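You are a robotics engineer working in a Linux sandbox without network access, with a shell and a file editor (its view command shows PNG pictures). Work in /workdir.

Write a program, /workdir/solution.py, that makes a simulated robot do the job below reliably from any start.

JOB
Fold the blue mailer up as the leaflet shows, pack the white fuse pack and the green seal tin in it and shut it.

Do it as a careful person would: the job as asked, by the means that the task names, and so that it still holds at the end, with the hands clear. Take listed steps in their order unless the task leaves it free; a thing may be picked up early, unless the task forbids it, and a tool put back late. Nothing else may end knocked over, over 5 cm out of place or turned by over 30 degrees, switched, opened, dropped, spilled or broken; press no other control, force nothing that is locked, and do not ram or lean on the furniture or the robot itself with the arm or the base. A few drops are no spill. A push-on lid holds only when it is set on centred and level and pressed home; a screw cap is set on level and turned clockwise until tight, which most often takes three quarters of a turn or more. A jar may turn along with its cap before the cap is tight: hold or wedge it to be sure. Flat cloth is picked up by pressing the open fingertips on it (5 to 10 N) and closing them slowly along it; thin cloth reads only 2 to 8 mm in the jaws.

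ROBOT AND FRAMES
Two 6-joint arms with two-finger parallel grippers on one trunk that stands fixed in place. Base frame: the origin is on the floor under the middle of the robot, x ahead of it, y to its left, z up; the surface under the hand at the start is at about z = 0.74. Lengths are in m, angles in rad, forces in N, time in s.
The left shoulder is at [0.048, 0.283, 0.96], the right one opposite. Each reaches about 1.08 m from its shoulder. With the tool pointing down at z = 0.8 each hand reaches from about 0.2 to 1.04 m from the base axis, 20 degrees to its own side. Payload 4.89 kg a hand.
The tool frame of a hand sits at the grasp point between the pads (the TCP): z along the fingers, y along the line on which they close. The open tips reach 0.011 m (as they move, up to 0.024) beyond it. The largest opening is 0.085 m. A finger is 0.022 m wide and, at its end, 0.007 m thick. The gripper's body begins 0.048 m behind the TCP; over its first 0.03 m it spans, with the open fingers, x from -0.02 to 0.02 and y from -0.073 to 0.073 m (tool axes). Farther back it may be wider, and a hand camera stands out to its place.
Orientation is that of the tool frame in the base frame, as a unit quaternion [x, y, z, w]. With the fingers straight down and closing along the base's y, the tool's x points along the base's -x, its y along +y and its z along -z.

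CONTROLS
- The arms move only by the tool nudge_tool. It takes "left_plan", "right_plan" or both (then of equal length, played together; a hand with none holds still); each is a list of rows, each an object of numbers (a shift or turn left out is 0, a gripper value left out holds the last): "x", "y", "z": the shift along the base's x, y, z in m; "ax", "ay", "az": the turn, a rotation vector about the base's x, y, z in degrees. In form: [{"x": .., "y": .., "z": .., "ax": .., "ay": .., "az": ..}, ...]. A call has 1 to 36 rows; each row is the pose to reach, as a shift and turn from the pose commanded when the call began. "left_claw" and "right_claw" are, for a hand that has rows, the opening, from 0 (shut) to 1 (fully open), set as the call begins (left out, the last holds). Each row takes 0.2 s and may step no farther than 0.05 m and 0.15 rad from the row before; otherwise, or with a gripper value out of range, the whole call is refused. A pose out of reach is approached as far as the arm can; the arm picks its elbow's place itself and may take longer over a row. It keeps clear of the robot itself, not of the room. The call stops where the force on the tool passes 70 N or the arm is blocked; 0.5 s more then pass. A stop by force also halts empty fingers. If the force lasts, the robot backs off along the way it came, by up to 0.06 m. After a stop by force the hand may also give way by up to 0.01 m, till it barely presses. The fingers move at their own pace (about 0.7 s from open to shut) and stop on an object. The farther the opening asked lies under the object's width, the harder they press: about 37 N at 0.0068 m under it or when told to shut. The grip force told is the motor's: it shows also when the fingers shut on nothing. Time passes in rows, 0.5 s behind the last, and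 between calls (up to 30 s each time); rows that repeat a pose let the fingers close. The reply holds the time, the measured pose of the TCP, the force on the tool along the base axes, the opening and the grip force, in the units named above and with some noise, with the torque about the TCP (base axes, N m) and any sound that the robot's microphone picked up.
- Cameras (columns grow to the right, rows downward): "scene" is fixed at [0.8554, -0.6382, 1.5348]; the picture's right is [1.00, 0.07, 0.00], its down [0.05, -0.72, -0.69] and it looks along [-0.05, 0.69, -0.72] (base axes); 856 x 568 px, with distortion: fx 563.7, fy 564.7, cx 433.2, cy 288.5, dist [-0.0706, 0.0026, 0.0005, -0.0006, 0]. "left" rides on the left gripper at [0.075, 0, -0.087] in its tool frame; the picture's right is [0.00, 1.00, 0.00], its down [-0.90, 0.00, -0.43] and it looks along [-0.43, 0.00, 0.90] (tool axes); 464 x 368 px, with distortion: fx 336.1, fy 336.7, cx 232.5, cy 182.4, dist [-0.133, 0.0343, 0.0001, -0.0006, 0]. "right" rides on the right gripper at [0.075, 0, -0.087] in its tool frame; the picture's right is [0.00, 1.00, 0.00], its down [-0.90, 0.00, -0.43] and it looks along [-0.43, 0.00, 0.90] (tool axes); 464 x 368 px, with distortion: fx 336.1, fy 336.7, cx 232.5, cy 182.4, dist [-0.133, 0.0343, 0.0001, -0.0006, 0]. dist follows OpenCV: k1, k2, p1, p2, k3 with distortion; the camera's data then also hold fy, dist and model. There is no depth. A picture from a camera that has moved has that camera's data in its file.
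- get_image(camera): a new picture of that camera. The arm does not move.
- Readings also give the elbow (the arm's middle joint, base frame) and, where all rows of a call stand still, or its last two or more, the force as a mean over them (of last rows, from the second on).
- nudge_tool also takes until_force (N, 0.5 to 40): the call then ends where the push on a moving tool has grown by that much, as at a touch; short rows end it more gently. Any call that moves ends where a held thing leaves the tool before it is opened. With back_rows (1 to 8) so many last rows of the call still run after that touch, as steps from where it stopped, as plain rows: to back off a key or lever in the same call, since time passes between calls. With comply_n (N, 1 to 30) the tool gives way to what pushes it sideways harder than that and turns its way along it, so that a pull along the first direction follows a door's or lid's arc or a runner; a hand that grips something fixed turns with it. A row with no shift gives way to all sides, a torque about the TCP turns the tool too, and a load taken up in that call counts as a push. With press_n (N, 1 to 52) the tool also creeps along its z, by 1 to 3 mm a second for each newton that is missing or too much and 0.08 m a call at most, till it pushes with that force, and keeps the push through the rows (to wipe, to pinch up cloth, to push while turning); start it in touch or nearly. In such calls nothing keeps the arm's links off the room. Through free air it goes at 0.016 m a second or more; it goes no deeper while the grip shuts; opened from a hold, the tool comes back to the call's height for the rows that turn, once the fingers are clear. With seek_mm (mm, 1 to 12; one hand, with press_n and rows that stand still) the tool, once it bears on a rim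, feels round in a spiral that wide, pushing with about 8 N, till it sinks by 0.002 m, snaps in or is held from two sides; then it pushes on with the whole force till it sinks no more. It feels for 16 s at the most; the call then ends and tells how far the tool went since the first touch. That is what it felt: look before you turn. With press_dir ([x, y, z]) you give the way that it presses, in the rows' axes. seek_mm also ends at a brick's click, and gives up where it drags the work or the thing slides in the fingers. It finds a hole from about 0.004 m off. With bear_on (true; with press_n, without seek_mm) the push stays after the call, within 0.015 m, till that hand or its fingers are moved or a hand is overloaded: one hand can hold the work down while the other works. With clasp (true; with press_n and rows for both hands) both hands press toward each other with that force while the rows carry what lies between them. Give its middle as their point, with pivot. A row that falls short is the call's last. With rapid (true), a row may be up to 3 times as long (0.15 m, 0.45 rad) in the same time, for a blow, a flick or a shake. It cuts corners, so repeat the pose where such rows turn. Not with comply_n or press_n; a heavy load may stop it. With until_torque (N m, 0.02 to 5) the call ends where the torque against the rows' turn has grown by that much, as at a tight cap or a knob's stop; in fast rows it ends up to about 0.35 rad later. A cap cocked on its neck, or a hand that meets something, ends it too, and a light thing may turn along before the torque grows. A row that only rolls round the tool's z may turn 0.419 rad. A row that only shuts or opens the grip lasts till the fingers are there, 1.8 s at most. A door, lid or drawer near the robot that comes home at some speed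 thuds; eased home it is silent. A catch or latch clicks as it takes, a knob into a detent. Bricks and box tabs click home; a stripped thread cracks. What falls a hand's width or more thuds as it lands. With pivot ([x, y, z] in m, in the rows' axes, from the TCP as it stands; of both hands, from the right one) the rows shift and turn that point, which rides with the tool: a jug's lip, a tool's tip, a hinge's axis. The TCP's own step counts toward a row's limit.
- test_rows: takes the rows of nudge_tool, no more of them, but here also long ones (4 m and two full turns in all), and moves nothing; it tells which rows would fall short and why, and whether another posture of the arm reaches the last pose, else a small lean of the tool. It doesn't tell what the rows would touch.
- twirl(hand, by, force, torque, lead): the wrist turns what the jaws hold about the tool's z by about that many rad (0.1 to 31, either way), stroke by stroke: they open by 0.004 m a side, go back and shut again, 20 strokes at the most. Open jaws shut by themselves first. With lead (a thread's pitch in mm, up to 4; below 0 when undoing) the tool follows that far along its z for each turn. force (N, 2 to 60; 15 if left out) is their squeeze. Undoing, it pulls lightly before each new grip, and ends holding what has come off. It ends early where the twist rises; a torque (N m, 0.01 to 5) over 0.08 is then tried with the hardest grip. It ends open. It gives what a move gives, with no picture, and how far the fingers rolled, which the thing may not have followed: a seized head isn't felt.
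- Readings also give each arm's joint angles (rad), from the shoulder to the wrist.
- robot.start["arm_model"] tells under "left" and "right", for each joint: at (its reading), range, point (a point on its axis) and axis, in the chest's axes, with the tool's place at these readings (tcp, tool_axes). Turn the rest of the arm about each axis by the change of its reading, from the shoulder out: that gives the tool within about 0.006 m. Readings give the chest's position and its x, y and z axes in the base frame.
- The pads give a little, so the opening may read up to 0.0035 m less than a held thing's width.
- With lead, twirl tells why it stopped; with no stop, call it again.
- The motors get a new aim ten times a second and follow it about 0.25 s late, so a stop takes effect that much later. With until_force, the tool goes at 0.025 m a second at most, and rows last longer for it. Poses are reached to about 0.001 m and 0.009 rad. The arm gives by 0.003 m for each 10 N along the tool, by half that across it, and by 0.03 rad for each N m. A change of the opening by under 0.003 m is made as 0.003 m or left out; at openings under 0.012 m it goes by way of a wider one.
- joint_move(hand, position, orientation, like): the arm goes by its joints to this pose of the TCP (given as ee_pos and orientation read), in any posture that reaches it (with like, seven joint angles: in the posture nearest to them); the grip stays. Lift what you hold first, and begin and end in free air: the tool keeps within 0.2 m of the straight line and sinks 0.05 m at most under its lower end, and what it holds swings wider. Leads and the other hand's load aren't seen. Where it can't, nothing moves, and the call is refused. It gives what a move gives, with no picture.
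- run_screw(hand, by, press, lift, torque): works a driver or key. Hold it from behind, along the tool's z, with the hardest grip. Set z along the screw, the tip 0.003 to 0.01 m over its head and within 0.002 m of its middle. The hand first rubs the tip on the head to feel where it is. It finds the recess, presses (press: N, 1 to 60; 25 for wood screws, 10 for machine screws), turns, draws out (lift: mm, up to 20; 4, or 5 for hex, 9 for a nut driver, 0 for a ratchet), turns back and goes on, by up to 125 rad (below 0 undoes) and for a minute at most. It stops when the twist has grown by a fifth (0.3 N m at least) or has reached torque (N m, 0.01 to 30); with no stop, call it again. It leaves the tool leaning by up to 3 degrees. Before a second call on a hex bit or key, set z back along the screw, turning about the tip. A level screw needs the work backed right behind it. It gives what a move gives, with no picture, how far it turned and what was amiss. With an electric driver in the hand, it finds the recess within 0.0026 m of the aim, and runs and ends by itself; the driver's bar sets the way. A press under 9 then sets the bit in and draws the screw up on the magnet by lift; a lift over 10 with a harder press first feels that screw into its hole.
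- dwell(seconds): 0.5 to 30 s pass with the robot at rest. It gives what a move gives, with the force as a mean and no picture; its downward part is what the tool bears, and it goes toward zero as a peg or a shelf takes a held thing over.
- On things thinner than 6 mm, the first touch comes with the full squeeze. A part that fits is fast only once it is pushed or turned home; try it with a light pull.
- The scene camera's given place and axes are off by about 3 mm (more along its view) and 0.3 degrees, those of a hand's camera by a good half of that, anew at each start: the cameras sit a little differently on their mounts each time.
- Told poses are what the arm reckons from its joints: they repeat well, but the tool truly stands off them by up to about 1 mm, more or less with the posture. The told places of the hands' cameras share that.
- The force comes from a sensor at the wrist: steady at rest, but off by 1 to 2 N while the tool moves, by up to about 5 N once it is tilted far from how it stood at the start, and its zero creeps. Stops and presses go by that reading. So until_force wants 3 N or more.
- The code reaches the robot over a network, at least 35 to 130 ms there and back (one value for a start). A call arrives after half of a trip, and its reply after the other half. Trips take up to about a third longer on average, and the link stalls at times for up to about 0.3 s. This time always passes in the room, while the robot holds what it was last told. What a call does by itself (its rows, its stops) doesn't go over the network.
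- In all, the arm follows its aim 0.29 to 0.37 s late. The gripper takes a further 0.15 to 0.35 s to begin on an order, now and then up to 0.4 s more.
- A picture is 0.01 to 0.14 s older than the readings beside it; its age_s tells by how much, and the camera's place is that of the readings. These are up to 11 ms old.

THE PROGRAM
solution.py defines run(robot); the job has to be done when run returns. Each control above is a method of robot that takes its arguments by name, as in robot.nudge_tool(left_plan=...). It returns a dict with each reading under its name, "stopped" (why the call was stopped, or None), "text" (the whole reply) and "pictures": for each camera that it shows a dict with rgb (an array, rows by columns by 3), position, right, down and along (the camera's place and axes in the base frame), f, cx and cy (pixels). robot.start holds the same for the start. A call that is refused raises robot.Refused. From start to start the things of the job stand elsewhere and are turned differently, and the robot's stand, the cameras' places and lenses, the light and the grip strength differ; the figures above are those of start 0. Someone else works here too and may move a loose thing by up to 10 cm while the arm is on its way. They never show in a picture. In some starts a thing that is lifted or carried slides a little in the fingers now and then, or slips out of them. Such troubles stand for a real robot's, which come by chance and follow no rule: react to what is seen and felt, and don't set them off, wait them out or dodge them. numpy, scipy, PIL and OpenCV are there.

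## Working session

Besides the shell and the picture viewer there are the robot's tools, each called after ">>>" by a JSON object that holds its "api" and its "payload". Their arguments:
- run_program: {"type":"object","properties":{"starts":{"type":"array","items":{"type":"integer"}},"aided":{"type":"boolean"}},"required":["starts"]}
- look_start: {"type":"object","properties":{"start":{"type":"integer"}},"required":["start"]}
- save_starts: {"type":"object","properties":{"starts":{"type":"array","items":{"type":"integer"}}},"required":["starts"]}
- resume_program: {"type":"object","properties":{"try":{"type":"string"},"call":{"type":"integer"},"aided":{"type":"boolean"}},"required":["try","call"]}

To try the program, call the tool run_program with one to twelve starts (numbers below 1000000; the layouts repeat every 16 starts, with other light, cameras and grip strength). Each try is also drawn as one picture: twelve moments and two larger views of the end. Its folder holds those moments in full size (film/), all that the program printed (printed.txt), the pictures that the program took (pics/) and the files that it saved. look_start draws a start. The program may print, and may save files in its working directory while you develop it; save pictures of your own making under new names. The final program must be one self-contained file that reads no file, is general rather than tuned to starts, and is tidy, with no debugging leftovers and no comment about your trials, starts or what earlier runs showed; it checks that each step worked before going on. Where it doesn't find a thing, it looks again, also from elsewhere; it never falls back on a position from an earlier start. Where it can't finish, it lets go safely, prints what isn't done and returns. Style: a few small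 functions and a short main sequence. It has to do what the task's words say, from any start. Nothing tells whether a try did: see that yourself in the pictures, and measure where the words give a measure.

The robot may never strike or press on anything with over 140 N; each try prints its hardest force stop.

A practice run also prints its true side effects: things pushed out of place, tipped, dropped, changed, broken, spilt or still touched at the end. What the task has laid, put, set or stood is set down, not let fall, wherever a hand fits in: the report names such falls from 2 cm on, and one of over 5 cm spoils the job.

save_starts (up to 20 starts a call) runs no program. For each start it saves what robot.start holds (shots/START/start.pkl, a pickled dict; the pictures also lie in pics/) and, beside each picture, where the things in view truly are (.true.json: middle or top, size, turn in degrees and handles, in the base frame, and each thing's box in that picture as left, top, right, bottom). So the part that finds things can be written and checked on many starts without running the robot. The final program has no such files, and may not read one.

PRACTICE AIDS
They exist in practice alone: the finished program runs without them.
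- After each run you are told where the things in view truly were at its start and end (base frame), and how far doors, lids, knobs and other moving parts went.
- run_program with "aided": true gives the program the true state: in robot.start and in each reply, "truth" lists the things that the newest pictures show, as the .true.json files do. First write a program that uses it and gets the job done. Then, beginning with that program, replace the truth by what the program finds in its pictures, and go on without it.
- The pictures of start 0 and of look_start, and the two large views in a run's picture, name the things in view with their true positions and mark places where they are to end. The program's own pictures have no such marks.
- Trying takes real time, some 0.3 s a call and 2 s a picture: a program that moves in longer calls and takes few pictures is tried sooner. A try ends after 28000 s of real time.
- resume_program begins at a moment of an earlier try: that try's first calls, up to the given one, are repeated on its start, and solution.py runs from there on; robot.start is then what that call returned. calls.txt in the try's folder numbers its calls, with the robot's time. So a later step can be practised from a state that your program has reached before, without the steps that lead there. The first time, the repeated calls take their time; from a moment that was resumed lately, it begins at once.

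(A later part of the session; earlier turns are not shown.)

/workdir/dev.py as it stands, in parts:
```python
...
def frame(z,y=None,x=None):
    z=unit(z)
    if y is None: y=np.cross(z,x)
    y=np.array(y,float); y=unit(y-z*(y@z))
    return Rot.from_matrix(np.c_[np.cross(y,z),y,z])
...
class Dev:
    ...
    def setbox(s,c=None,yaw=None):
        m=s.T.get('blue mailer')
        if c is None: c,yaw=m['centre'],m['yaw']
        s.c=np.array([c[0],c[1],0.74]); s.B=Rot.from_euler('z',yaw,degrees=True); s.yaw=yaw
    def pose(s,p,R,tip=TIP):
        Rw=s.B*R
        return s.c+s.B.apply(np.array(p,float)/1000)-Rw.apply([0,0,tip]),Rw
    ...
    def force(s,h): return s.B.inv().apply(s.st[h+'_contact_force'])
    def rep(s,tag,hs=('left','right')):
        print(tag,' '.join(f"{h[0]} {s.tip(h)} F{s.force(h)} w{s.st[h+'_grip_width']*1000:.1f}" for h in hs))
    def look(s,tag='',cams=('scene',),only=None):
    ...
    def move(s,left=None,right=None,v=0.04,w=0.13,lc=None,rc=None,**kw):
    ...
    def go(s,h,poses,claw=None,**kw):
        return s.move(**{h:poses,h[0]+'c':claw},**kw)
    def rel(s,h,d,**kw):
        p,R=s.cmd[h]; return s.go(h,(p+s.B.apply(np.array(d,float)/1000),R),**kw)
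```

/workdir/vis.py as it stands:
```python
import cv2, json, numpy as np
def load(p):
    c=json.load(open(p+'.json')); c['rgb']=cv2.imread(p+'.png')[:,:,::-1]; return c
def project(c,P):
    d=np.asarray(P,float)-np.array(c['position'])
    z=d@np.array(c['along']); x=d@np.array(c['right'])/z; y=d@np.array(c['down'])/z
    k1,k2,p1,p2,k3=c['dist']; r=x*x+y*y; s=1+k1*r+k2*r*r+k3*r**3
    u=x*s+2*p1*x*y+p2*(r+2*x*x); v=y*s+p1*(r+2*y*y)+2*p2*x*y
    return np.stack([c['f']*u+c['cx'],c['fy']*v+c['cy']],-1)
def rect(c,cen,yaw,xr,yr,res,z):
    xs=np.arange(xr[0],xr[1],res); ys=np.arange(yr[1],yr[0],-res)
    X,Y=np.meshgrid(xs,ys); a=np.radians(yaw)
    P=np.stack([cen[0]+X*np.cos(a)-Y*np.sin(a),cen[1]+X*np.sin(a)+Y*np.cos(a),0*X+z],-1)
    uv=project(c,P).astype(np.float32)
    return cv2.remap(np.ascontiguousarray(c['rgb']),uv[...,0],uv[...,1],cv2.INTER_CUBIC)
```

>>> {"api": "run_program", "payload": {"starts": [13], "aided": true}}

```text
start 13: the program ran to its end; ended at 10 s after 6 calls; force stops 0; side effects: kit box is still touched; picture: runs/006_start13/film.png
truly, at the start (base frame, m): blue mailer middle [0.75, -0.007, 0.741], turned -93.0 degrees; white fuse pack middle [0.749, 0.314, 0.749], turned 180.0 degrees; blue mailer inside top [0.754, -0.007, 0.743], turned -93.0 degrees; green seal tin middle [0.734, -0.315, 0.749], turned -176.0 degrees; blue mailer left inner wall middle [0.761, 0.192, 0.741], turned to 0.0 degrees (shut 90.0, open 0.0); blue mailer left wall top middle [0.759, 0.158, 0.741], turned to 0.0 degrees (shut 90.0, open 0.0); blue mailer left front ear middle [0.668, 0.119, 0.741], turned to -0.0 degrees (shut 90.0, open 0.0); blue mailer left outer wall middle [0.758, 0.123, 0.741], turned to -0.0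 degrees (shut 90.0, open 0.0); blue mailer right front ear middle [0.655, -0.123, 0.741], turned to -0.0 degrees (shut 90.0, open 0.0); blue mailer right inner wall middle [0.74, -0.206, 0.741], turned to 0.0 degrees (shut 90.0, open 0.0); blue mailer left back ear middle [0.846, 0.109, 0.741], turned to 0.0 degrees (shut 90.0, open 0.0); blue mailer right wall top middle [0.741, -0.171, 0.741], turned to 0.0 degrees (shut 90.0, open 0.0); blue mailer right outer wall middle [0.743, -0.137, 0.741], turned to -0.0 degrees (shut 90.0, open 0.0); blue mailer front wall middle [0.66, -0.002, 0.741], turned to 0.0 degrees (shut 90.0, open 0.0); blue mailer left lid wing middle [0.936, 0.094, 0.741], turned to 0.0 degrees (shut 90.0, open 0.0); blue mailer right back ear middle [0.833, -0.133, 0.741], turned to 0.0 degrees (shut 90.0, open 0.0)
truly, at the end (base frame, m): blue mailer middle [0.753, -0.007, 0.741], turned -92.0 degrees; white fuse pack middle [0.749, 0.314, 0.749], turned 180.0 degrees; blue mailer inside top [0.757, -0.007, 0.743], turned -92.0 degrees; green seal tin middle [0.734, -0.315, 0.749], turned -176.0 degrees; blue mailer left outer wall middle [0.758, 0.123, 0.741], turned to 0.0 degrees (shut 90.0, open 0.0); blue mailer front wall middle [0.662, -0.003, 0.742], turned to 1.3 degrees (shut 90.0, open 0.0); blue mailer left back ear middle [0.847, 0.11, 0.742], turned to 0.0 degrees (shut 90.0, open 0.0); blue mailer right front ear middle [0.658, -0.124, 0.742], turned to 0.0 degrees (shut 90.0, open 0.0); blue mailer back wall middle [0.843, -0.011, 0.741], turned to 0.0 degrees (shut 90.0, open 0.0); blue mailer left wall top middle [0.76, 0.158, 0.742], turned to -0.0 degrees (shut 90.0, open 0.0); blue mailer left front ear middle [0.669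, 0.118, 0.742], turned to 0.0 degrees (shut 90.0, open 0.0); blue mailer left inner wall middle [0.761, 0.192, 0.742], turned to -0.0 degrees (shut 90.0, open 0.0); blue mailer right outer wall middle [0.747, -0.137, 0.742], turned to 0.1 degrees (shut 90.0, open 0.0); blue mailer left lid wing middle [0.937, 0.095, 0.742], turned to 0.0 degrees (shut 90.0, open 0.0); blue mailer lid middle [0.932, -0.015, 0.742], turned to -0.0 degrees (shut 90.0, open 0.0); blue mailer right wall top middle [0.745, -0.172, 0.742], turned to -0.0 degrees (shut 90.0, open 0.0)
truly, parts that move: blue mailer left inner wall turns from 90 (shut) to 0 (open) degrees: 0 at the start, 0 to 0 on the way, -0 at the end; blue mailer left wall top turns from 90 (shut) to 0 (open) degrees: 0 at the start, 0 to 0 on the way, -0 at the end; blue mailer left front ear turns from 90 (shut) to 0 (open) degrees: -0 at the start, -0 to -0 on the way, 0 at the end; blue mailer left outer wall turns from 90 (shut) to 0 (open) degrees: -0 at the start, -0 to -0 on the way, 0 at the end; blue mailer right front ear turns from 90 (shut) to 0 (open) degrees: -0 at the start, -0 to -0 on the way, 0 at the end; blue mailer right inner wall turns from 90 (shut) to 0 (open) degrees: 0 at the start, 0 to 0 on the way, 0 at the end; blue mailer left back ear turns from 90 (shut) to 0 (open) degrees: 0 at the start, 0 to 0 on the way, 0 at the end; blue mailer right wall top turns from 90 (shut) to 0 (open) degrees: 0 at the start, 0 to 0 on the way, -0 at the end
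press l [-59.8  34.4   5.6] F[-0.2  1.5  1.1] w0.0 r [  54.8 -138.4    9.8] F[ 0.5  0.5 -0.1] w0.0
edge l [-59.9  35.7   3.4] F[-0.5 -1.8 19.3] w0.0 r [  55.4 -130.9   -0.3] F[ 0.3 -3.3  1. ] w0.0
24 l [-59.9  36.    3.5] F[-0.7 -0.9 19.1] w0.0 r [  55.3 -114.4   24.9] F[ 0.4  0.3 -0.5] w0.0
# held F=1 | box (array([-0.2,  3. ,  1. ]), 1, 0)
```

```bash
cd /workdir; cat > solution.py <<'E'
import sys; sys.path.insert(0,'/workdir')
from dev import *
def run(robot):
    d=Dev(robot); d.setbox()
    L=frame([0.45,0,-1],x=[0,-1,0])
    D=frame([0,0,-1],x=[0,-1,0])     # camera toward box front
    d.move(left=d.pose([-20,25,10],L),right=d.pose([55,-138,10],D),lc=0,rc=0)
    d.go('left',[d.cmd['left']]*10,press_n=35,bear_on=True,press_dir=[0,0,-1]); d.rep('press')
    d.go('right',d.pose([55,-135,-0.2],D),v=0.005)
    y=-135
    for i in range(12):
        y+=0.7
        d.go('right',[d.pose([55,y,-0.1],D)]*2)
        f=d.force('right')[1]
        if f<-1.5: d.rep(f'y{y:.1f}')
        if f<-8: break
    r=62.5
    for a in (1,2,4,6,9,12,16,20,25):
        t=np.radians(a)
        d.go('right',[d.pose([55,y+r*(1-np.cos(t)),r*np.sin(t)],D)]*3); d.rep(f'a{a}',['right'])
        if a in (4,12,25): d.look('held',('right',))
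    if d.T['blue mailer front wall']['now']<10: return
    def at(a):
        t=np.radians(a)
        if a<=90: return [55,-59-r*np.cos(t)-1.5*np.sin(t)-11,max(1,1.5+r*np.sin(t)-12)]
        return [55,-59-50*np.cos(t)-1.5*np.sin(t)-11,1.5+50*np.sin(t)-1.5*np.cos(t)]
    for A in (60,90,110,130,150):
        d.go('right',[d.pose(at(a),D) for a in np.linspace(30,A,6)]+[d.pose(at(A),D)]*4,v=0.02); d.rep(f'{A}',['right'])
        d.look('held',('right',))
        d.go('right',[d.pose(at(a),D) for a in np.linspace(A,30,6)]+[d.pose([55,-140,10],D)]*4,v=0.02)
        d.look('free',('right',))
    robot.dwell(seconds=10); d.look('10s',('right','scene'))
E
```

```text
(no output)
```

>>> {"api": "run_program", "payload": {"starts": [13], "aided": true}}

```text
start 13: the program ran to its end; ended at 31 s after 26 calls; force stops 0; side effects: kit box is still touched; picture: runs/007_start13/film.png
truly, at the start (base frame, m): blue mailer middle [0.75, -0.007, 0.741], turned -93.0 degrees; white fuse pack middle [0.749, 0.314, 0.749], turned 180.0 degrees; blue mailer inside top [0.754, -0.007, 0.743], turned -93.0 degrees; green seal tin middle [0.734, -0.315, 0.749], turned -176.0 degrees; blue mailer left inner wall middle [0.761, 0.192, 0.741], turned to 0.0 degrees (shut 90.0, open 0.0); blue mailer left wall top middle [0.759, 0.158, 0.741], turned to 0.0 degrees (shut 90.0, open 0.0); blue mailer left front ear middle [0.668, 0.119, 0.741], turned to -0.0 degrees (shut 90.0, open 0.0); blue mailer left outer wall middle [0.758, 0.123, 0.741], turned to -0.0 degrees (shut 90.0, open 0.0); blue mailer right front ear middle [0.655, -0.123, 0.741], turned to -0.0 degrees (shut 90.0, open 0.0); blue mailer right inner wall middle [0.74, -0.206, 0.741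], turned to 0.0 degrees (shut 90.0, open 0.0); blue mailer left back ear middle [0.846, 0.109, 0.741], turned to 0.0 degrees (shut 90.0, open 0.0); blue mailer right wall top middle [0.741, -0.171, 0.741], turned to 0.0 degrees (shut 90.0, open 0.0); blue mailer right outer wall middle [0.743, -0.137, 0.741], turned to -0.0 degrees (shut 90.0, open 0.0); blue mailer front wall middle [0.66, -0.002, 0.741], turned to 0.0 degrees (shut 90.0, open 0.0); blue mailer left lid wing middle [0.936, 0.094, 0.741], turned to 0.0 degrees (shut 90.0, open 0.0); blue mailer right back ear middle [0.833, -0.133, 0.741], turned to 0.0 degrees (shut 90.0, open 0.0)
truly, at the end (base frame, m): blue mailer middle [0.753, -0.007, 0.741], turned -93.0 degrees; white fuse pack middle [0.749, 0.314, 0.749], turned 180.0 degrees; blue mailer inside top [0.757, -0.007, 0.743], turned -93.0 degrees; green seal tin middle [0.734, -0.315, 0.749], turned -176.0 degrees; blue mailer back wall middle [0.844, -0.011, 0.741], turned to 0.0 degrees (shut 90.0, open 0.0); blue mailer front wall middle [0.663, -0.002, 0.741], turned to 0.0 degrees (shut 90.0, open 0.0); blue mailer right front ear middle [0.658, -0.124, 0.742], turned to 0.0 degrees (shut 90.0, open 0.0); blue mailer left outer wall middle [0.76, 0.123, 0.741], turned to 0.0 degrees (shut 90.0, open 0.0); blue mailer left back ear middle [0.848, 0.11, 0.742], turned to 0.0 degrees (shut 90.0, open 0.0); blue mailer left wall top middle [0.761, 0.158, 0.742], turned to -0.0 degrees (shut 90.0, open 0.0); blue mailer left front ear middle [0.67, 0.119, 0.741], turned to 0.0 degrees (shut 90.0, open 0.0); blue mailer right outer wall middle [0.747, -0.137, 0.741], turned to 0.0 degrees (shut 90.0, open 0.0); blue mailer lid middle [0.933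, -0.016, 0.742], turned to -0.0 degrees (shut 90.0, open 0.0); blue mailer right back ear middle [0.837, -0.132, 0.742], turned to 0.0 degrees (shut 90.0, open 0.0); blue mailer left inner wall middle [0.763, 0.192, 0.742], turned to -0.0 degrees (shut 90.0, open 0.0); blue mailer right wall top middle [0.745, -0.172, 0.742], turned to -0.0 degrees (shut 90.0, open 0.0)
truly, parts that move: blue mailer left inner wall turns from 90 (shut) to 0 (open) degrees: 0 at the start, 0 to 0 on the way, -0 at the end; blue mailer left wall top turns from 90 (shut) to 0 (open) degrees: 0 at the start, 0 to 0 on the way, -0 at the end; blue mailer left front ear turns from 90 (shut) to 0 (open) degrees: -0 at the start, -0 to -0 on the way, 0 at the end; blue mailer left outer wall turns from 90 (shut) to 0 (open) degrees: -0 at the start, -0 to -0 on the way, 0 at the end; blue mailer right front ear turns from 90 (shut) to 0 (open) degrees: -0 at the start, -0 to -0 on the way, 0 at the end; blue mailer right inner wall turns from 90 (shut) to 0 (open) degrees: 0 at the start, 0 to 0 on the way, 0 at the end; blue mailer left back ear turns from 90 (shut) to 0 (open) degrees: 0 at the start, 0 to 0 on the way, 0 at the end; blue mailer right wall top turns from 90 (shut) to 0 (open) degrees: 0 at the start, 0 to 0 on the way, -0 at the end
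press l [-19.7  25.    2.8] F[-1.4 -9.9 36. ] w0.0 r [  54.6 -138.8   10.4] F[0.5 0.6 0.1] w0.0
y-130.8 l [-19.6  25.4   2.8] F[-1.1 -8.2 35.6] w0.0 r [  55.3 -132.1   -0.1] F[ 2.1 -4.2  2. ] w0.0
y-130.1 l [-19.7  25.6   2.8] F[-0.7 -7.8 35.8] w0.0 r [  55.3 -132.1   -0.1] F[ 1.5 -4.1  1.9] w0.0
y-129.4 l [-19.6  26.3   3.1] F[-0.7 -6.5 34.9] w0.0 r [  55.6 -131.6   -0.2] F[ 2.1 -6.5  2.4] w0.0
y-128.7 l [-19.6  26.6   3.1] F[-0.5 -5.6 35.1] w0.0 r [  55.7 -131.3   -0.2] F[ 2.  -6.5  2.7] w0.0
y-128.0 l [-19.6  26.8   3.1] F[-0.2 -5.  34.8] w0.0 r [  55.7 -130.9   -0.1] F[ 2.2 -7.4  2.8] w0.0
y-127.3 l [-19.8  27.5   3.1] F[-0.4 -2.7 34.1] w0.0 r [  55.6 -130.    -0.4] F[ 4.1 -9.8  3.4] w0.0
a1 r [  55.6 -129.9   -0.3] F[ 2.  -7.9  0.5] w0.0
a2 r [  55.7 -129.5    0.6] F[ 1.8 -7.5 -0.3] w0.0
a4 r [  55.5 -129.4    3.1] F[ 3.  -7.9 -1. ] w0.0
# held F=3 | box (array([-0.2,  3. ,  1. ]), 0, 0)
a6 r [  55.2 -129.3    5. ] F[ 1.9 -7.  -1.5] w0.0
a9 r [  55.3 -128.9    8.1] F[ 1.5 -5.6 -2.4] w0.0
a12 r [  55.  -126.1   12.9] F[ 0.9  0.3 -0.4] w0.0
# held  | box (array([-0.2,  3. ,  1. ]), 0, 0)
a16 r [  54.6 -124.9   17.3] F[ 0.7  0.  -0.5] w0.0
a20 r [  55.  -123.5   21. ] F[ 0.2  0.4 -0.9] w0.0
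a25 r [  54.7 -121.9   26.2] F[ 0.3  0.3 -0.1] w0.0
# held  | box (array([-0.2,  3. ,  1. ]), 0, 0)
```

```bash
cd /workdir; cat > solution.py <<'E'
import sys; sys.path.insert(0,'/workdir')
from dev import *
def run(robot):
    d=Dev(robot); d.setbox()
    L=frame([0.45,0,-1],x=[0,-1,0])
    D=frame([0,0,-1],x=[0,-1,0])     # camera toward box front
    d.move(left=d.pose([-30,20,10],L),right=d.pose([55,-138,10],D),lc=0,rc=0)
    d.go('left',[d.cmd['left']]*10,press_n=35,bear_on=True,press_dir=[0,0,-1]); d.rep('press')
    d.go('right',d.pose([55,-135,-0.2],D),v=0.005)
    y=-122.5
    d.go('right',[d.pose([55,y,-0.1],D)]*2,v=0.004); d.rep('pre')
    r=62.5
    for a,k in ((10,0),(15,0),(20,1),(30,4)):
        t=np.radians(a)
        d.go('right',[d.pose([55,y-k+r*(1-np.cos(t)),r*np.sin(t)],D)]*2,v=0.004); d.rep(f'a{a}',['right'])
    d.look('held',('right',))
    if d.T['blue mailer front wall']['now']<10: return
    def at(a):
        t=np.radians(a)
        if a<=90: return [55,-59-r*np.cos(t)-1.5*np.sin(t)-11,max(1,1.5+r*np.sin(t)-12)]
        return [55,-59-50*np.cos(t)-1.5*np.sin(t)-11,1.5+50*np.sin(t)-1.5*np.cos(t)]
    for A in (60,90,110,130,150):
        d.go('right',[d.pose(at(a),D) for a in np.linspace(45,A,6)]+[d.pose(at(A),D)]*4,v=0.02); d.rep(f'{A}',['right'])
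        d.look('held',('right',))
        d.go('right',[d.pose(at(a),D) for a in np.linspace(A,30,6)]+[d.pose([55,-140,5],D)]*4,v=0.02)
        d.look('free',('right',))
    robot.dwell(seconds=10); d.look('10s',('right','scene'))
E
```

```text
(no output)
```

>>> {"api": "run_program", "payload": {"starts": [13], "aided": true}}

```text
start 13: the program ran to its end; ended at 16 s after 9 calls; force stops 1, the hardest at 70 N; side effects: kit box is still touched; picture: runs/008_start13/film.png
truly, at the start (base frame, m): blue mailer middle [0.75, -0.007, 0.741], turned -93.0 degrees; white fuse pack middle [0.749, 0.314, 0.749], turned 180.0 degrees; blue mailer inside top [0.754, -0.007, 0.743], turned -93.0 degrees; green seal tin middle [0.734, -0.315, 0.749], turned -176.0 degrees; blue mailer left inner wall middle [0.761, 0.192, 0.741], turned to 0.0 degrees (shut 90.0, open 0.0); blue mailer left wall top middle [0.759, 0.158, 0.741], turned to 0.0 degrees (shut 90.0, open 0.0); blue mailer left front ear middle [0.668, 0.119, 0.741], turned to -0.0 degrees (shut 90.0, open 0.0); blue mailer left outer wall middle [0.758, 0.123, 0.741], turned to -0.0 degrees (shut 90.0, open 0.0); blue mailer right front ear middle [0.655, -0.123, 0.741], turned to -0.0 degrees (shut 90.0, open 0.0); blue mailer right inner wall middle [0.74, -0.206, 0.741], turned to 0.0 degrees (shut 90.0, open 0.0); blue mailer left back ear middle [0.846, 0.109, 0.741], turned to 0.0 degrees (shut 90.0, open 0.0); blue mailer right wall top middle [0.741, -0.171, 0.741], turned to 0.0 degrees (shut 90.0, open 0.0); blue mailer right outer wall middle [0.743, -0.137, 0.741], turned to -0.0 degrees (shut 90.0, open 0.0); blue mailer front wall middle [0.66, -0.002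, 0.741], turned to 0.0 degrees (shut 90.0, open 0.0); blue mailer left lid wing middle [0.936, 0.094, 0.741], turned to 0.0 degrees (shut 90.0, open 0.0); blue mailer right back ear middle [0.833, -0.133, 0.741], turned to 0.0 degrees (shut 90.0, open 0.0)
truly, at the end (base frame, m): blue mailer middle [0.756, -0.008, 0.741], turned -92.0 degrees; white fuse pack middle [0.749, 0.314, 0.749], turned 180.0 degrees; blue mailer inside top [0.76, -0.008, 0.743], turned -92.0 degrees; green seal tin middle [0.734, -0.315, 0.749], turned -176.0 degrees; blue mailer front wall middle [0.666, -0.005, 0.742], turned to 0.1 degrees (shut 90.0, open 0.0); blue mailer back wall middle [0.847, -0.01, 0.741], turned to 0.0 degrees (shut 90.0, open 0.0); blue mailer left outer wall middle [0.76, 0.122, 0.742], turned to 0.3 degrees (shut 90.0, open 0.0); blue mailer right front ear middle [0.664, -0.126, 0.742], turned to 0.2 degrees (shut 90.0, open 0.0); blue mailer left back ear middle [0.849, 0.111, 0.742], turned to 0.0 degrees (shut 90.0, open 0.0); blue mailer left wall top middle [0.761, 0.157, 0.742], turned to -0.1 degrees (shut 90.0, open 0.0); blue mailer left front ear middle [0.671, 0.116, 0.742], turned to 0.0 degrees (shut 90.0, open 0.0); blue mailer right outer wall middle [0.753, -0.138, 0.742], turned to 0.0 degrees (shut 90.0, open 0.0); blue mailer left inner wall middle [0.762, 0.191, 0.742], turned to -0.0 degrees (shut 90.0, open 0.0); blue mailer lid middle [0.936, -0.013, 0.742], turned to 0.0 degrees (shut 90.0, open 0.0); blue mailer left lid wing middle [0.94, 0.098, 0.742], turned to 0.0 degrees (shut 90.0, open 0.0); blue mailer right back ear middle [0.842, -0.131, 0.742], turned to 0.0 degrees (shut 90.0, open 0.0)
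truly, parts that move: blue mailer left inner wall turns from 90 (shut) to 0 (open) degrees: 0 at the start, 0 to 0 on the way, -0 at the end; blue mailer left wall top turns from 90 (shut) to 0 (open) degrees: 0 at the start, -0.1 to 0 on the way, -0.1 at the end; blue mailer left front ear turns from 90 (shut) to 0 (open) degrees: -0 at the start, -0 to -0 on the way, 0 at the end; blue mailer left outer wall turns from 90 (shut) to 0 (open) degrees: -0 at the start, -0 to 0.4 on the way, 0.3 at the end; blue mailer right front ear turns from 90 (shut) to 0 (open) degrees: -0 at the start, -0 to 0.2 on the way, 0.2 at the end; blue mailer right inner wall turns from 90 (shut) to 0 (open) degrees: 0 at the start, 0 to 0 on the way, 0 at the end; blue mailer left back ear turns from 90 (shut) to 0 (open) degrees: 0 at the start, 0 to 0 on the way, 0 at the end; blue mailer right wall top turns from 90 (shut) to 0 (open) degrees: 0 at the start, 0 to 0 on the way, -0 at the end
press l [-30.   20.    2.8] F[-1.8 -9.2 34.9] w0.0 r [  55.3 -138.7   10.1] F[ 0.9  0.3 -0.3] w0.0
STOP stopped in row 5 (left hand): the force on the tool passed its limit at 70 N (the readings are from after the stop); the commanded pose is now the measured one
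pre l [-30.   24.    5.4] F[-0.9  0.3  5.2] w9.9 r [  56.1 -125.9   -0.2] F[-0.4  1.   2.2] w0.0
a10 r [  54.5 -122.3   11.4] F[ 0.5  0.1 -0.8] w0.0
a15 r [  54.8 -121.4   16.3] F[ 0.4  0.5 -1.1] w0.0
a20 r [  55.  -121.5   21.6] F[-0.3  0.3 -0.2] w0.0
a30 r [  54.4 -119.6   31.4] F[ 0.8  0.6 -0.1] w0.0
# held  | box (array([0.7, 6. , 1. ]), 1, 0)
```

```bash
cd /workdir; cat > solution.py <<'E'
import sys; sys.path.insert(0,'/workdir')
from dev import *
def run(robot):
    d=Dev(robot); d.setbox()
    L=frame([0.35,0,-1],x=[-1,0,0])
    D=frame([0,0,-1],x=[0,-1,0])     # camera toward box front
    d.move(left=d.pose([-40,20,12],L),right=d.pose([55,-138,10],D),lc=0,rc=0)
    d.go('left',[d.cmd['left']]*10,press_n=25,press_dir=[0,0,-1]); d.rep('press')
    d.go('right',d.pose([55,-135,-0.2],D),v=0.005)
    y=-125
    d.go('right',[d.pose([55,y,-0.1],D)]*2,v=0.004); d.rep('pre')
    r=62.5
    for a,k in ((6,0),(10,-1),(15,-1),(20,0),(30,3)):
        t=np.radians(a)
        d.go('right',[d.pose([55,y-k+r*(1-np.cos(t)),r*np.sin(t)],D)]*2,v=0.004); d.rep(f'a{a}',['right'])
    d.look('held',('right',))
    if d.T['blue mailer front wall']['now']<10: return
    def at(a):
        t=np.radians(a)
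        if a<=90: return [55,-59-r*np.cos(t)-1.5*np.sin(t)-11,max(1,1.5+r*np.sin(t)-12)]
        return [55,-59-50*np.cos(t)-1.5*np.sin(t)-11,1.5+50*np.sin(t)-1.5*np.cos(t)]
    for A in (60,90,110,130,150):
        d.go('right',[d.pose(at(a),D) for a in np.linspace(45,A,6)]+[d.pose(at(A),D)]*4,v=0.02); d.rep(f'{A}',['right'])
        d.look('held',('right',))
        d.go('right',[d.pose(at(a),D) for a in np.linspace(A,30,6)]+[d.pose([55,-140,5],D)]*4,v=0.02)
        d.look('free',('right',))
    robot.dwell(seconds=10); d.look('10s',('right','scene'))
E
```

```text
(no output)
```

>>> {"api": "run_program", "payload": {"starts": [13], "aided": true}}

```text
start 13: the program ran to its end; ended at 15 s after 10 calls; force stops 0; side effects: kit box is still touched; picture: runs/009_start13/film.png
truly, at the start (base frame, m): blue mailer middle [0.75, -0.007, 0.741], turned -93.0 degrees; white fuse pack middle [0.749, 0.314, 0.749], turned 180.0 degrees; blue mailer inside top [0.754, -0.007, 0.743], turned -93.0 degrees; green seal tin middle [0.734, -0.315, 0.749], turned -176.0 degrees; blue mailer left inner wall middle [0.761, 0.192, 0.741], turned to 0.0 degrees (shut 90.0, open 0.0); blue mailer left wall top middle [0.759, 0.158, 0.741], turned to 0.0 degrees (shut 90.0, open 0.0); blue mailer left front ear middle [0.668, 0.119, 0.741], turned to -0.0 degrees (shut 90.0, open 0.0); blue mailer left outer wall middle [0.758, 0.123, 0.741], turned to -0.0 degrees (shut 90.0, open 0.0); blue mailer right front ear middle [0.655, -0.123, 0.741], turned to -0.0 degrees (shut 90.0, open 0.0); blue mailer right inner wall middle [0.74, -0.206, 0.741], turned to 0.0 degrees (shut 90.0, open 0.0); blue mailer left back ear middle [0.846, 0.109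, 0.741], turned to 0.0 degrees (shut 90.0, open 0.0); blue mailer right wall top middle [0.741, -0.171, 0.741], turned to 0.0 degrees (shut 90.0, open 0.0); blue mailer right outer wall middle [0.743, -0.137, 0.741], turned to -0.0 degrees (shut 90.0, open 0.0); blue mailer front wall middle [0.66, -0.002, 0.741], turned to 0.0 degrees (shut 90.0, open 0.0); blue mailer left lid wing middle [0.936, 0.094, 0.741], turned to 0.0 degrees (shut 90.0, open 0.0); blue mailer right back ear middle [0.833, -0.133, 0.741], turned to 0.0 degrees (shut 90.0, open 0.0)
truly, at the end (base frame, m): blue mailer middle [0.755, -0.007, 0.741], turned -92.0 degrees; white fuse pack middle [0.749, 0.314, 0.749], turned 180.0 degrees; blue mailer inside top [0.759, -0.007, 0.743], turned -92.0 degrees; green seal tin middle [0.734, -0.315, 0.749], turned -176.0 degrees; blue mailer front wall middle [0.665, -0.005, 0.742], turned to 0.9 degrees (shut 90.0, open 0.0); blue mailer left outer wall middle [0.758, 0.123, 0.742], turned to 0.1 degrees (shut 90.0, open 0.0); blue mailer back wall middle [0.845, -0.01, 0.741], turned to 0.0 degrees (shut 90.0, open 0.0); blue mailer right front ear middle [0.662, -0.126, 0.742], turned to 0.0 degrees (shut 90.0, open 0.0); blue mailer left back ear middle [0.847, 0.112, 0.742], turned to 0.0 degrees (shut 90.0, open 0.0); blue mailer left wall top middle [0.759, 0.158, 0.742], turned to -0.0 degrees (shut 90.0, open 0.0); blue mailer left front ear middle [0.669, 0.117, 0.742], turned to 0.0 degrees (shut 90.0, open 0.0); blue mailer left inner wall middle [0.76, 0.192, 0.742], turned to -0.0 degrees (shut 90.0, open 0.0); blue mailer right outer wall middle [0.751, -0.137, 0.742], turned to 0.0 degrees (shut 90.0, open 0.0); blue mailer lid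 middle [0.934, -0.012, 0.742], turned to -0.0 degrees (shut 90.0, open 0.0); blue mailer left lid wing middle [0.938, 0.098, 0.742], turned to 0.0 degrees (shut 90.0, open 0.0); blue mailer right wall top middle [0.75, -0.172, 0.742], turned to -0.0 degrees (shut 90.0, open 0.0)
truly, parts that move: blue mailer left inner wall turns from 90 (shut) to 0 (open) degrees: 0 at the start, 0 to 0 on the way, -0 at the end; blue mailer left wall top turns from 90 (shut) to 0 (open) degrees: 0 at the start, 0 to 0 on the way, -0 at the end; blue mailer left front ear turns from 90 (shut) to 0 (open) degrees: -0 at the start, -0 to -0 on the way, 0 at the end; blue mailer left outer wall turns from 90 (shut) to 0 (open) degrees: -0 at the start, -0 to 0.1 on the way, 0.1 at the end; blue mailer right front ear turns from 90 (shut) to 0 (open) degrees: -0 at the start, -0 to -0 on the way, 0 at the end; blue mailer right inner wall turns from 90 (shut) to 0 (open) degrees: 0 at the start, 0 to 0 on the way, 0 at the end; blue mailer left back ear turns from 90 (shut) to 0 (open) degrees: 0 at the start, 0 to 0 on the way, 0 at the end; blue mailer right wall top turns from 90 (shut) to 0 (open) degrees: 0 at the start, 0 to 0 on the way, -0 at the end
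press l [-40.1  19.9   5.7] F[-1.4 -5.9 25.2] w0.0 r [  55.  -139.    10.1] F[0.8 0.4 0. ] w0.0
pre l [-40.7  22.5   6. ] F[-1.7  0.3 23.2] w0.0 r [  56.  -127.1    0.4] F[ 1.9 -5.8  0. ] w0.0
a6 r [  55.9 -126.8    5.4] F[ 1.2 -4.7 -0.9] w0.0
a10 r [  54.9 -123.6   10.9] F[-0.1 -0.6 -0.4] w0.0
a15 r [  55.4 -122.4   16. ] F[ 0.2  0.  -0.6] w0.0
a20 r [  55.3 -121.4   21.3] F[ 0.2  0.  -0.4] w0.0
a30 r [  54.8 -120.2   31.4] F[ 0.7 -0.1 -0.7] w0.0
# held F=1 | box (array([-0.3,  5. ,  1. ]), 1, 0)
```

```bash
cd /workdir; python3 - <<'E'
s=open('solution.py').read()
s=s.replace("[-40,20,12]","[30,45,12]").replace("[55,","[35,").replace("y=-125","y=-123").replace("press_n=25","press_n=30")
s=s.replace("L=frame([0.35,0,-1],x=[-1,0,0])","L=frame([0.3,0,-1],x=[-1,0,0])")
s=s.replace("((6,0),(10,-1),(15,-1),(20,0),(30,3))","((5,0),(8,0),(11,0),(15,0),(20,0),(25,1),(30,3))")
s=s.replace("(60,90,110,130,150)","(60,90,110,130)")
open('solution.py','w').write(s)
E
```

```text
(no output)
```

>>> {"api": "run_program", "payload": {"starts": [13], "aided": true}}

```text
start 13: the program ran to its end; ended at 18 s after 12 calls; force stops 0; side effects: kit box is still touched; picture: runs/010_start13/film.png
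truly, at the start (base frame, m): blue mailer middle [0.75, -0.007, 0.741], turned -93.0 degrees; white fuse pack middle [0.749, 0.314, 0.749], turned 180.0 degrees; blue mailer inside top [0.754, -0.007, 0.743], turned -93.0 degrees; green seal tin middle [0.734, -0.315, 0.749], turned -176.0 degrees; blue mailer left inner wall middle [0.761, 0.192, 0.741], turned to 0.0 degrees (shut 90.0, open 0.0); blue mailer left wall top middle [0.759, 0.158, 0.741], turned to 0.0 degrees (shut 90.0, open 0.0); blue mailer left front ear middle [0.668, 0.119, 0.741], turned to -0.0 degrees (shut 90.0, open 0.0); blue mailer left outer wall middle [0.758, 0.123, 0.741], turned to -0.0 degrees (shut 90.0, open 0.0); blue mailer right front ear middle [0.655, -0.123, 0.741], turned to -0.0 degrees (shut 90.0, open 0.0); blue mailer right inner wall middle [0.74, -0.206, 0.741], turned to 0.0 degrees (shut 90.0, open 0.0); blue mailer left back ear middle [0.846, 0.109, 0.741], turned to 0.0 degrees (shut 90.0, open 0.0); blue mailer right wall top middle [0.741, -0.171, 0.741], turned to 0.0 degrees (shut 90.0, open 0.0); blue mailer right outer wall middle [0.743, -0.137, 0.741], turned to -0.0 degrees (shut 90.0, open 0.0); blue mailer front wall middle [0.66, -0.002, 0.741], turned to 0.0 degrees (shut 90.0, open 0.0); blue mailer left lid wing middle [0.936, 0.094, 0.741], turned to 0.0 degrees (shut 90.0, open 0.0); blue mailer right back ear middle [0.833, -0.133, 0.741], turned to 0.0 degrees (shut 90.0, open 0.0)
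truly, at the end (base frame, m): blue mailer middle [0.756, -0.007, 0.741], turned -93.0 degrees; white fuse pack middle [0.749, 0.314, 0.749], turned 180.0 degrees; blue mailer inside top [0.76, -0.008, 0.743], turned -93.0 degrees; green seal tin middle [0.734, -0.315, 0.749], turned -176.0 degrees; blue mailer back wall middle [0.846, -0.012, 0.742], turned to 0.1 degrees (shut 90.0, open 0.0); blue mailer front wall middle [0.666, -0.003, 0.742], turned to -0.0 degrees (shut 90.0, open 0.0); blue mailer right front ear middle [0.661, -0.124, 0.742], turned to 0.0 degrees (shut 90.0, open 0.0); blue mailer right back ear middle [0.839, -0.133, 0.742], turned to 0.1 degrees (shut 90.0, open 0.0); blue mailer right outer wall middle [0.749, -0.137, 0.742], turned to 0.1 degrees (shut 90.0, open 0.0); blue mailer lid middle [0.935, -0.016, 0.742], turned to -0.1 degrees (shut 90.0, open 0.0); blue mailer right wall top middle [0.748, -0.172, 0.742], turned to -0.0 degrees (shut 90.0, open 0.0); blue mailer left back ear middle [0.851, 0.109, 0.742], turned to 0.0 degrees (shut 90.0, open 0.0); blue mailer left outer wall middle [0.762, 0.122, 0.742], turned to 0.3 degrees (shut 90.0, open 0.0); blue mailer right lid wing middle [0.93, -0.127, 0.742], turned to 0.0 degrees (shut 90.0, open 0.0); blue mailer left front ear middle [0.673, 0.118, 0.742], turned to 0.0 degrees (shut 90.0, open 0.0); blue mailer right inner wall middle [0.746, -0.206, 0.742], turned to -0.0 degrees (shut 90.0, open 0.0)
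truly, parts that move: blue mailer left inner wall turns from 90 (shut) to 0 (open) degrees: 0 at the start, 0 to 0 on the way, 0 at the end; blue mailer left wall top turns from 90 (shut) to 0 (open) degrees: 0 at the start, 0 to 0 on the way, 0 at the end; blue mailer left front ear turns from 90 (shut) to 0 (open) degrees: -0 at the start, -0 to -0 on the way, 0 at the end; blue mailer left outer wall turns from 90 (shut) to 0 (open) degrees: -0 at the start, -0 to 0.3 on the way, 0.3 at the end; blue mailer right front ear turns from 90 (shut) to 0 (open) degrees: -0 at the start, -0 to -0 on the way, 0 at the end; blue mailer right inner wall turns from 90 (shut) to 0 (open) degrees: 0 at the start, 0 to 0 on the way, -0 at the end; blue mailer left back ear turns from 90 (shut) to 0 (open) degrees: 0 at the start, 0 to 0 on the way, 0 at the end; blue mailer right wall top turns from 90 (shut) to 0 (open) degrees: 0 at the start, 0 to 0 on the way, -0 at the end
press l [30.2 45.   5.3] F[-2.3 -8.5 29.5] w0.0 r [  34.8 -138.7   10.1] F[0.4 0.6 0. ] w0.0
pre l [30.  48.8  5.6] F[-0.9  2.5 26.8] w0.0 r [  35.2 -127.6    0. ] F[  1.3 -10.9   1.4] w0.0
a5 r [  35.3 -127.2    4.2] F[ 1.2 -9.7 -0.8] w0.0
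a8 r [  35.4 -127.     6.8] F[  0.2 -10.8  -1.6] w0.0
a11 r [  35.5 -126.3   10.4] F[ 0.5 -9.  -2.2] w0.0
a15 r [  35.1 -125.3   14.7] F[  1.4 -11.2  -2. ] w0.0
a20 r [  35.4 -119.7   21.6] F[ 0.4  0.4 -0.5] w0.0
a25 r [  34.6 -118.7   26.6] F[ 0.3  0.1 -0.5] w0.0
a30 r [  35.1 -117.6   31.4] F[ 0.2  0.  -0.5] w0.0
# held  | box (array([-0.3,  6. ,  1. ]), 0, 0)
```

```bash
cd /workdir; cat >> vis.py <<'E'
def backproject(c,uv,z):
    K=np.array([[c['f'],0,c['cx']],[0,c['fy'],c['cy']],[0,0,1]])
    n=cv2.undistortPoints(np.array(uv,float).reshape(-1,1,2),K,np.array(c['dist'],float)).reshape(-1,2)
    d=n[:,:1]*np.array(c['right'])+n[:,1:]*np.array(c['down'])+np.array(c['along'])
    return np.array(c['position'])+d*((z-c['position'][2])/d[:,2:])
E
python3 -c "
from vis import *
ims=[]
for s in range(16):
    c=load(f'shots/{s}/pics/000_scene')
    im=rect(c,[0,0],-90,(-.75,.75),(.45,1.4),.0036,.74)[:,:,::-1].copy()
    for x in (.6,1.0): v=int((1.4-x)/.0036); cv2.line(im,(0,v),(420,v),(0,0,255),1)
    cv2.putText(im,str(s),(5,20),0,.7,(0,0,255),2)
    ims.append(im)
cv2.imwrite('view/a.png',np.vstack([np.hstack(ims[i:i+4]) for i in range(0,16,4)]))
print(backproject(load('shots/13/pics/000_scene'),[[289,180],[376,568]],.74))"
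```

```text
[[ 0.57445685  0.65373535  0.74      ]
 [ 0.58965015 -0.46856699  0.74      ]]
```

View /workdir/view/a.png

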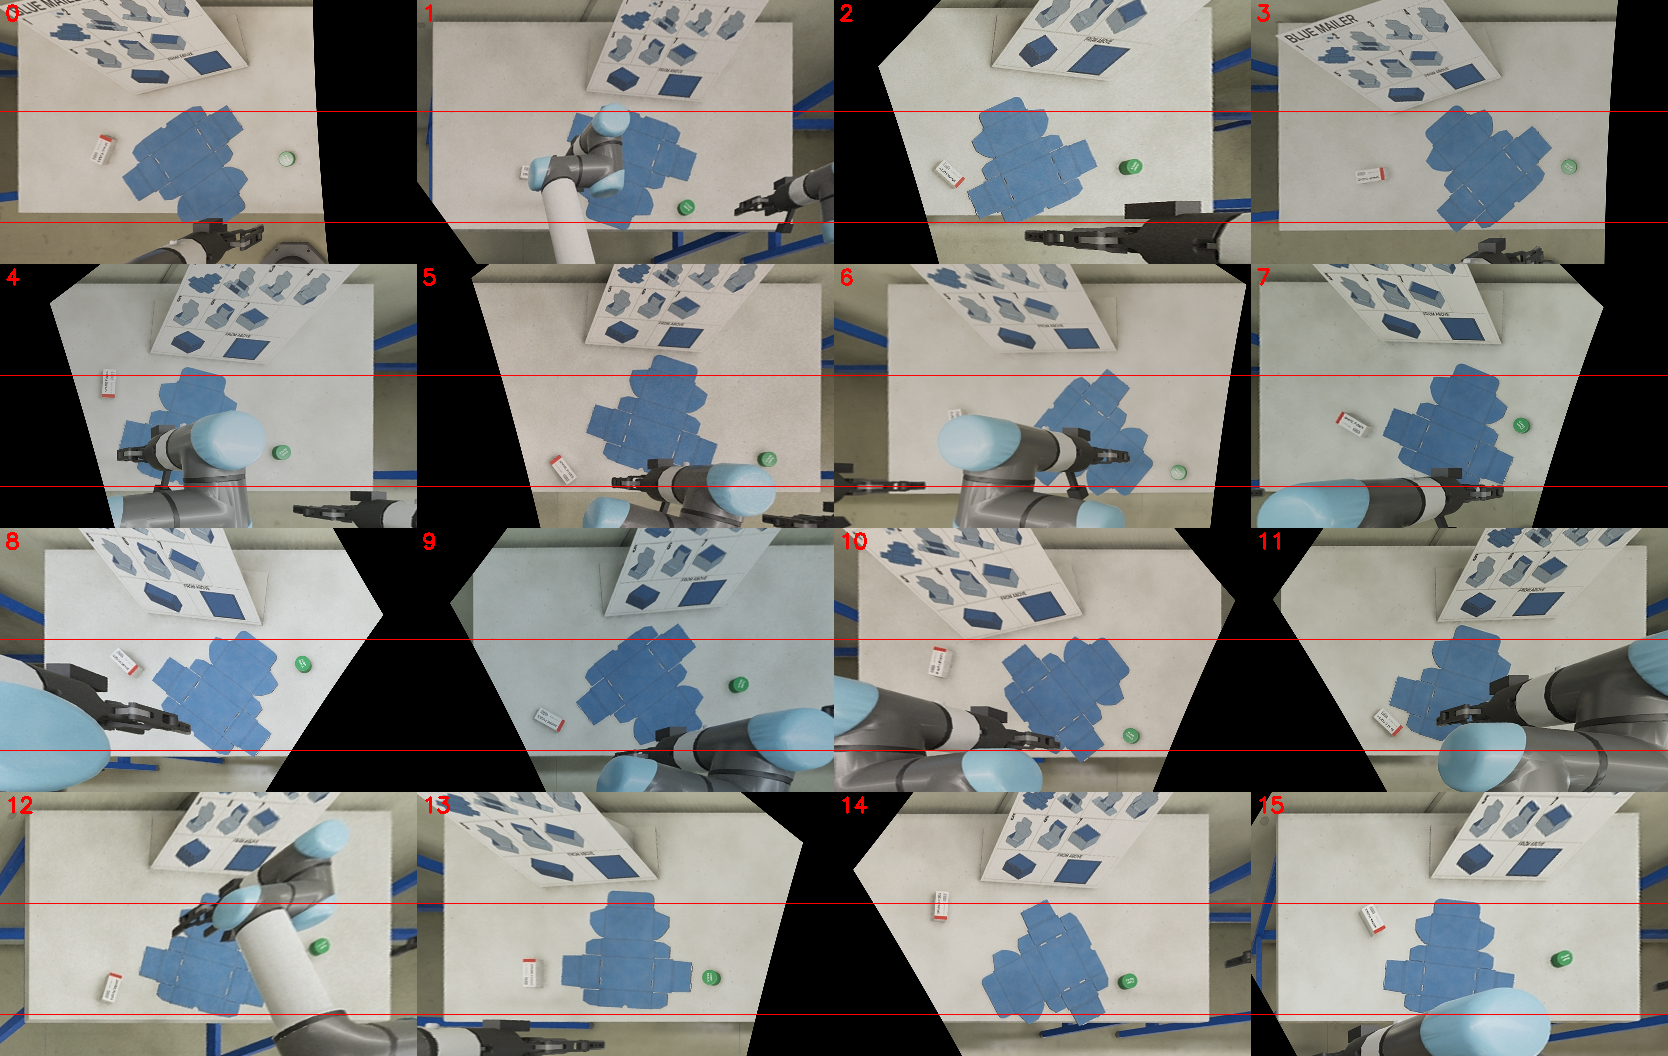

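```bash
cd /workdir
cat > solution.py <<'E'
import sys; sys.path.insert(0,'/workdir')
from dev import *
def run(robot):
    d=Dev(robot); d.setbox()
    L=frame([0,0,-1],x=[0,-1,0])
    d.move(left=d.pose([0,0,22],L),lc=1)
    d.go('left',[d.cmd['left']]*10,press_n=12); d.rep('press')
    d.rel('left',[0,-85,0],v=0.01); d.rep('drag')
    d.look('drag',('left',))
    d.rel('left',[0,0,30],claw=0); d.setbox()
    L=frame([0.35,0,-1],x=[-1,0,0])
    D=frame([0,0.7,-1],x=[0,-1,0])
    d.move(left=d.pose([-40,15,12],L),right=d.pose([45,-160,30],D),lc=0,rc=0)
    d.go('left',[d.cmd['left']]*10,press_n=25,press_dir=[0,0,-1]); d.rep('press')
    r=62.5
    def at(a):
        t=np.radians(a); n=np.array([0,0.82,0.57]); z=np.array([0,0.57,-0.82])
        if a<=55: return np.array([45,-59-r*np.cos(t),r*np.sin(t)])-11*n+12*z
        return np.array([45,-59-52*np.cos(t)-1.5*np.sin(t),1.5+52*np.sin(t)-1.5*np.cos(t)])-11*n
    d.go('right',[d.pose([45,-150,-25],D),d.pose(at(-4),D)]+[d.pose(at(-4),D)]*4,v=0.02); d.rep('0',['right'])
    for A in (10,20,30,45):
        d.go('right',[d.pose(at(A),D)]*5,v=0.02); d.rep(f'{A}',['right'])
        d.look('held',('right',))
    for A in (60,90,110,130):
        d.go('right',[d.pose(at(a),D) for a in np.linspace(30,A,6)]+[d.pose(at(A),D)]*4,v=0.02); d.rep(f'{A}',['right'])
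        d.look('held',('right',))
        d.go('right',[d.pose(at(a),D) for a in np.linspace(A,0,8)]+[d.pose(at(0),D)]*3,v=0.02)
        d.look('free',('right',))
    robot.dwell(seconds=10); d.look('10s',('right','scene'))
E
```

```text
(no output)
```

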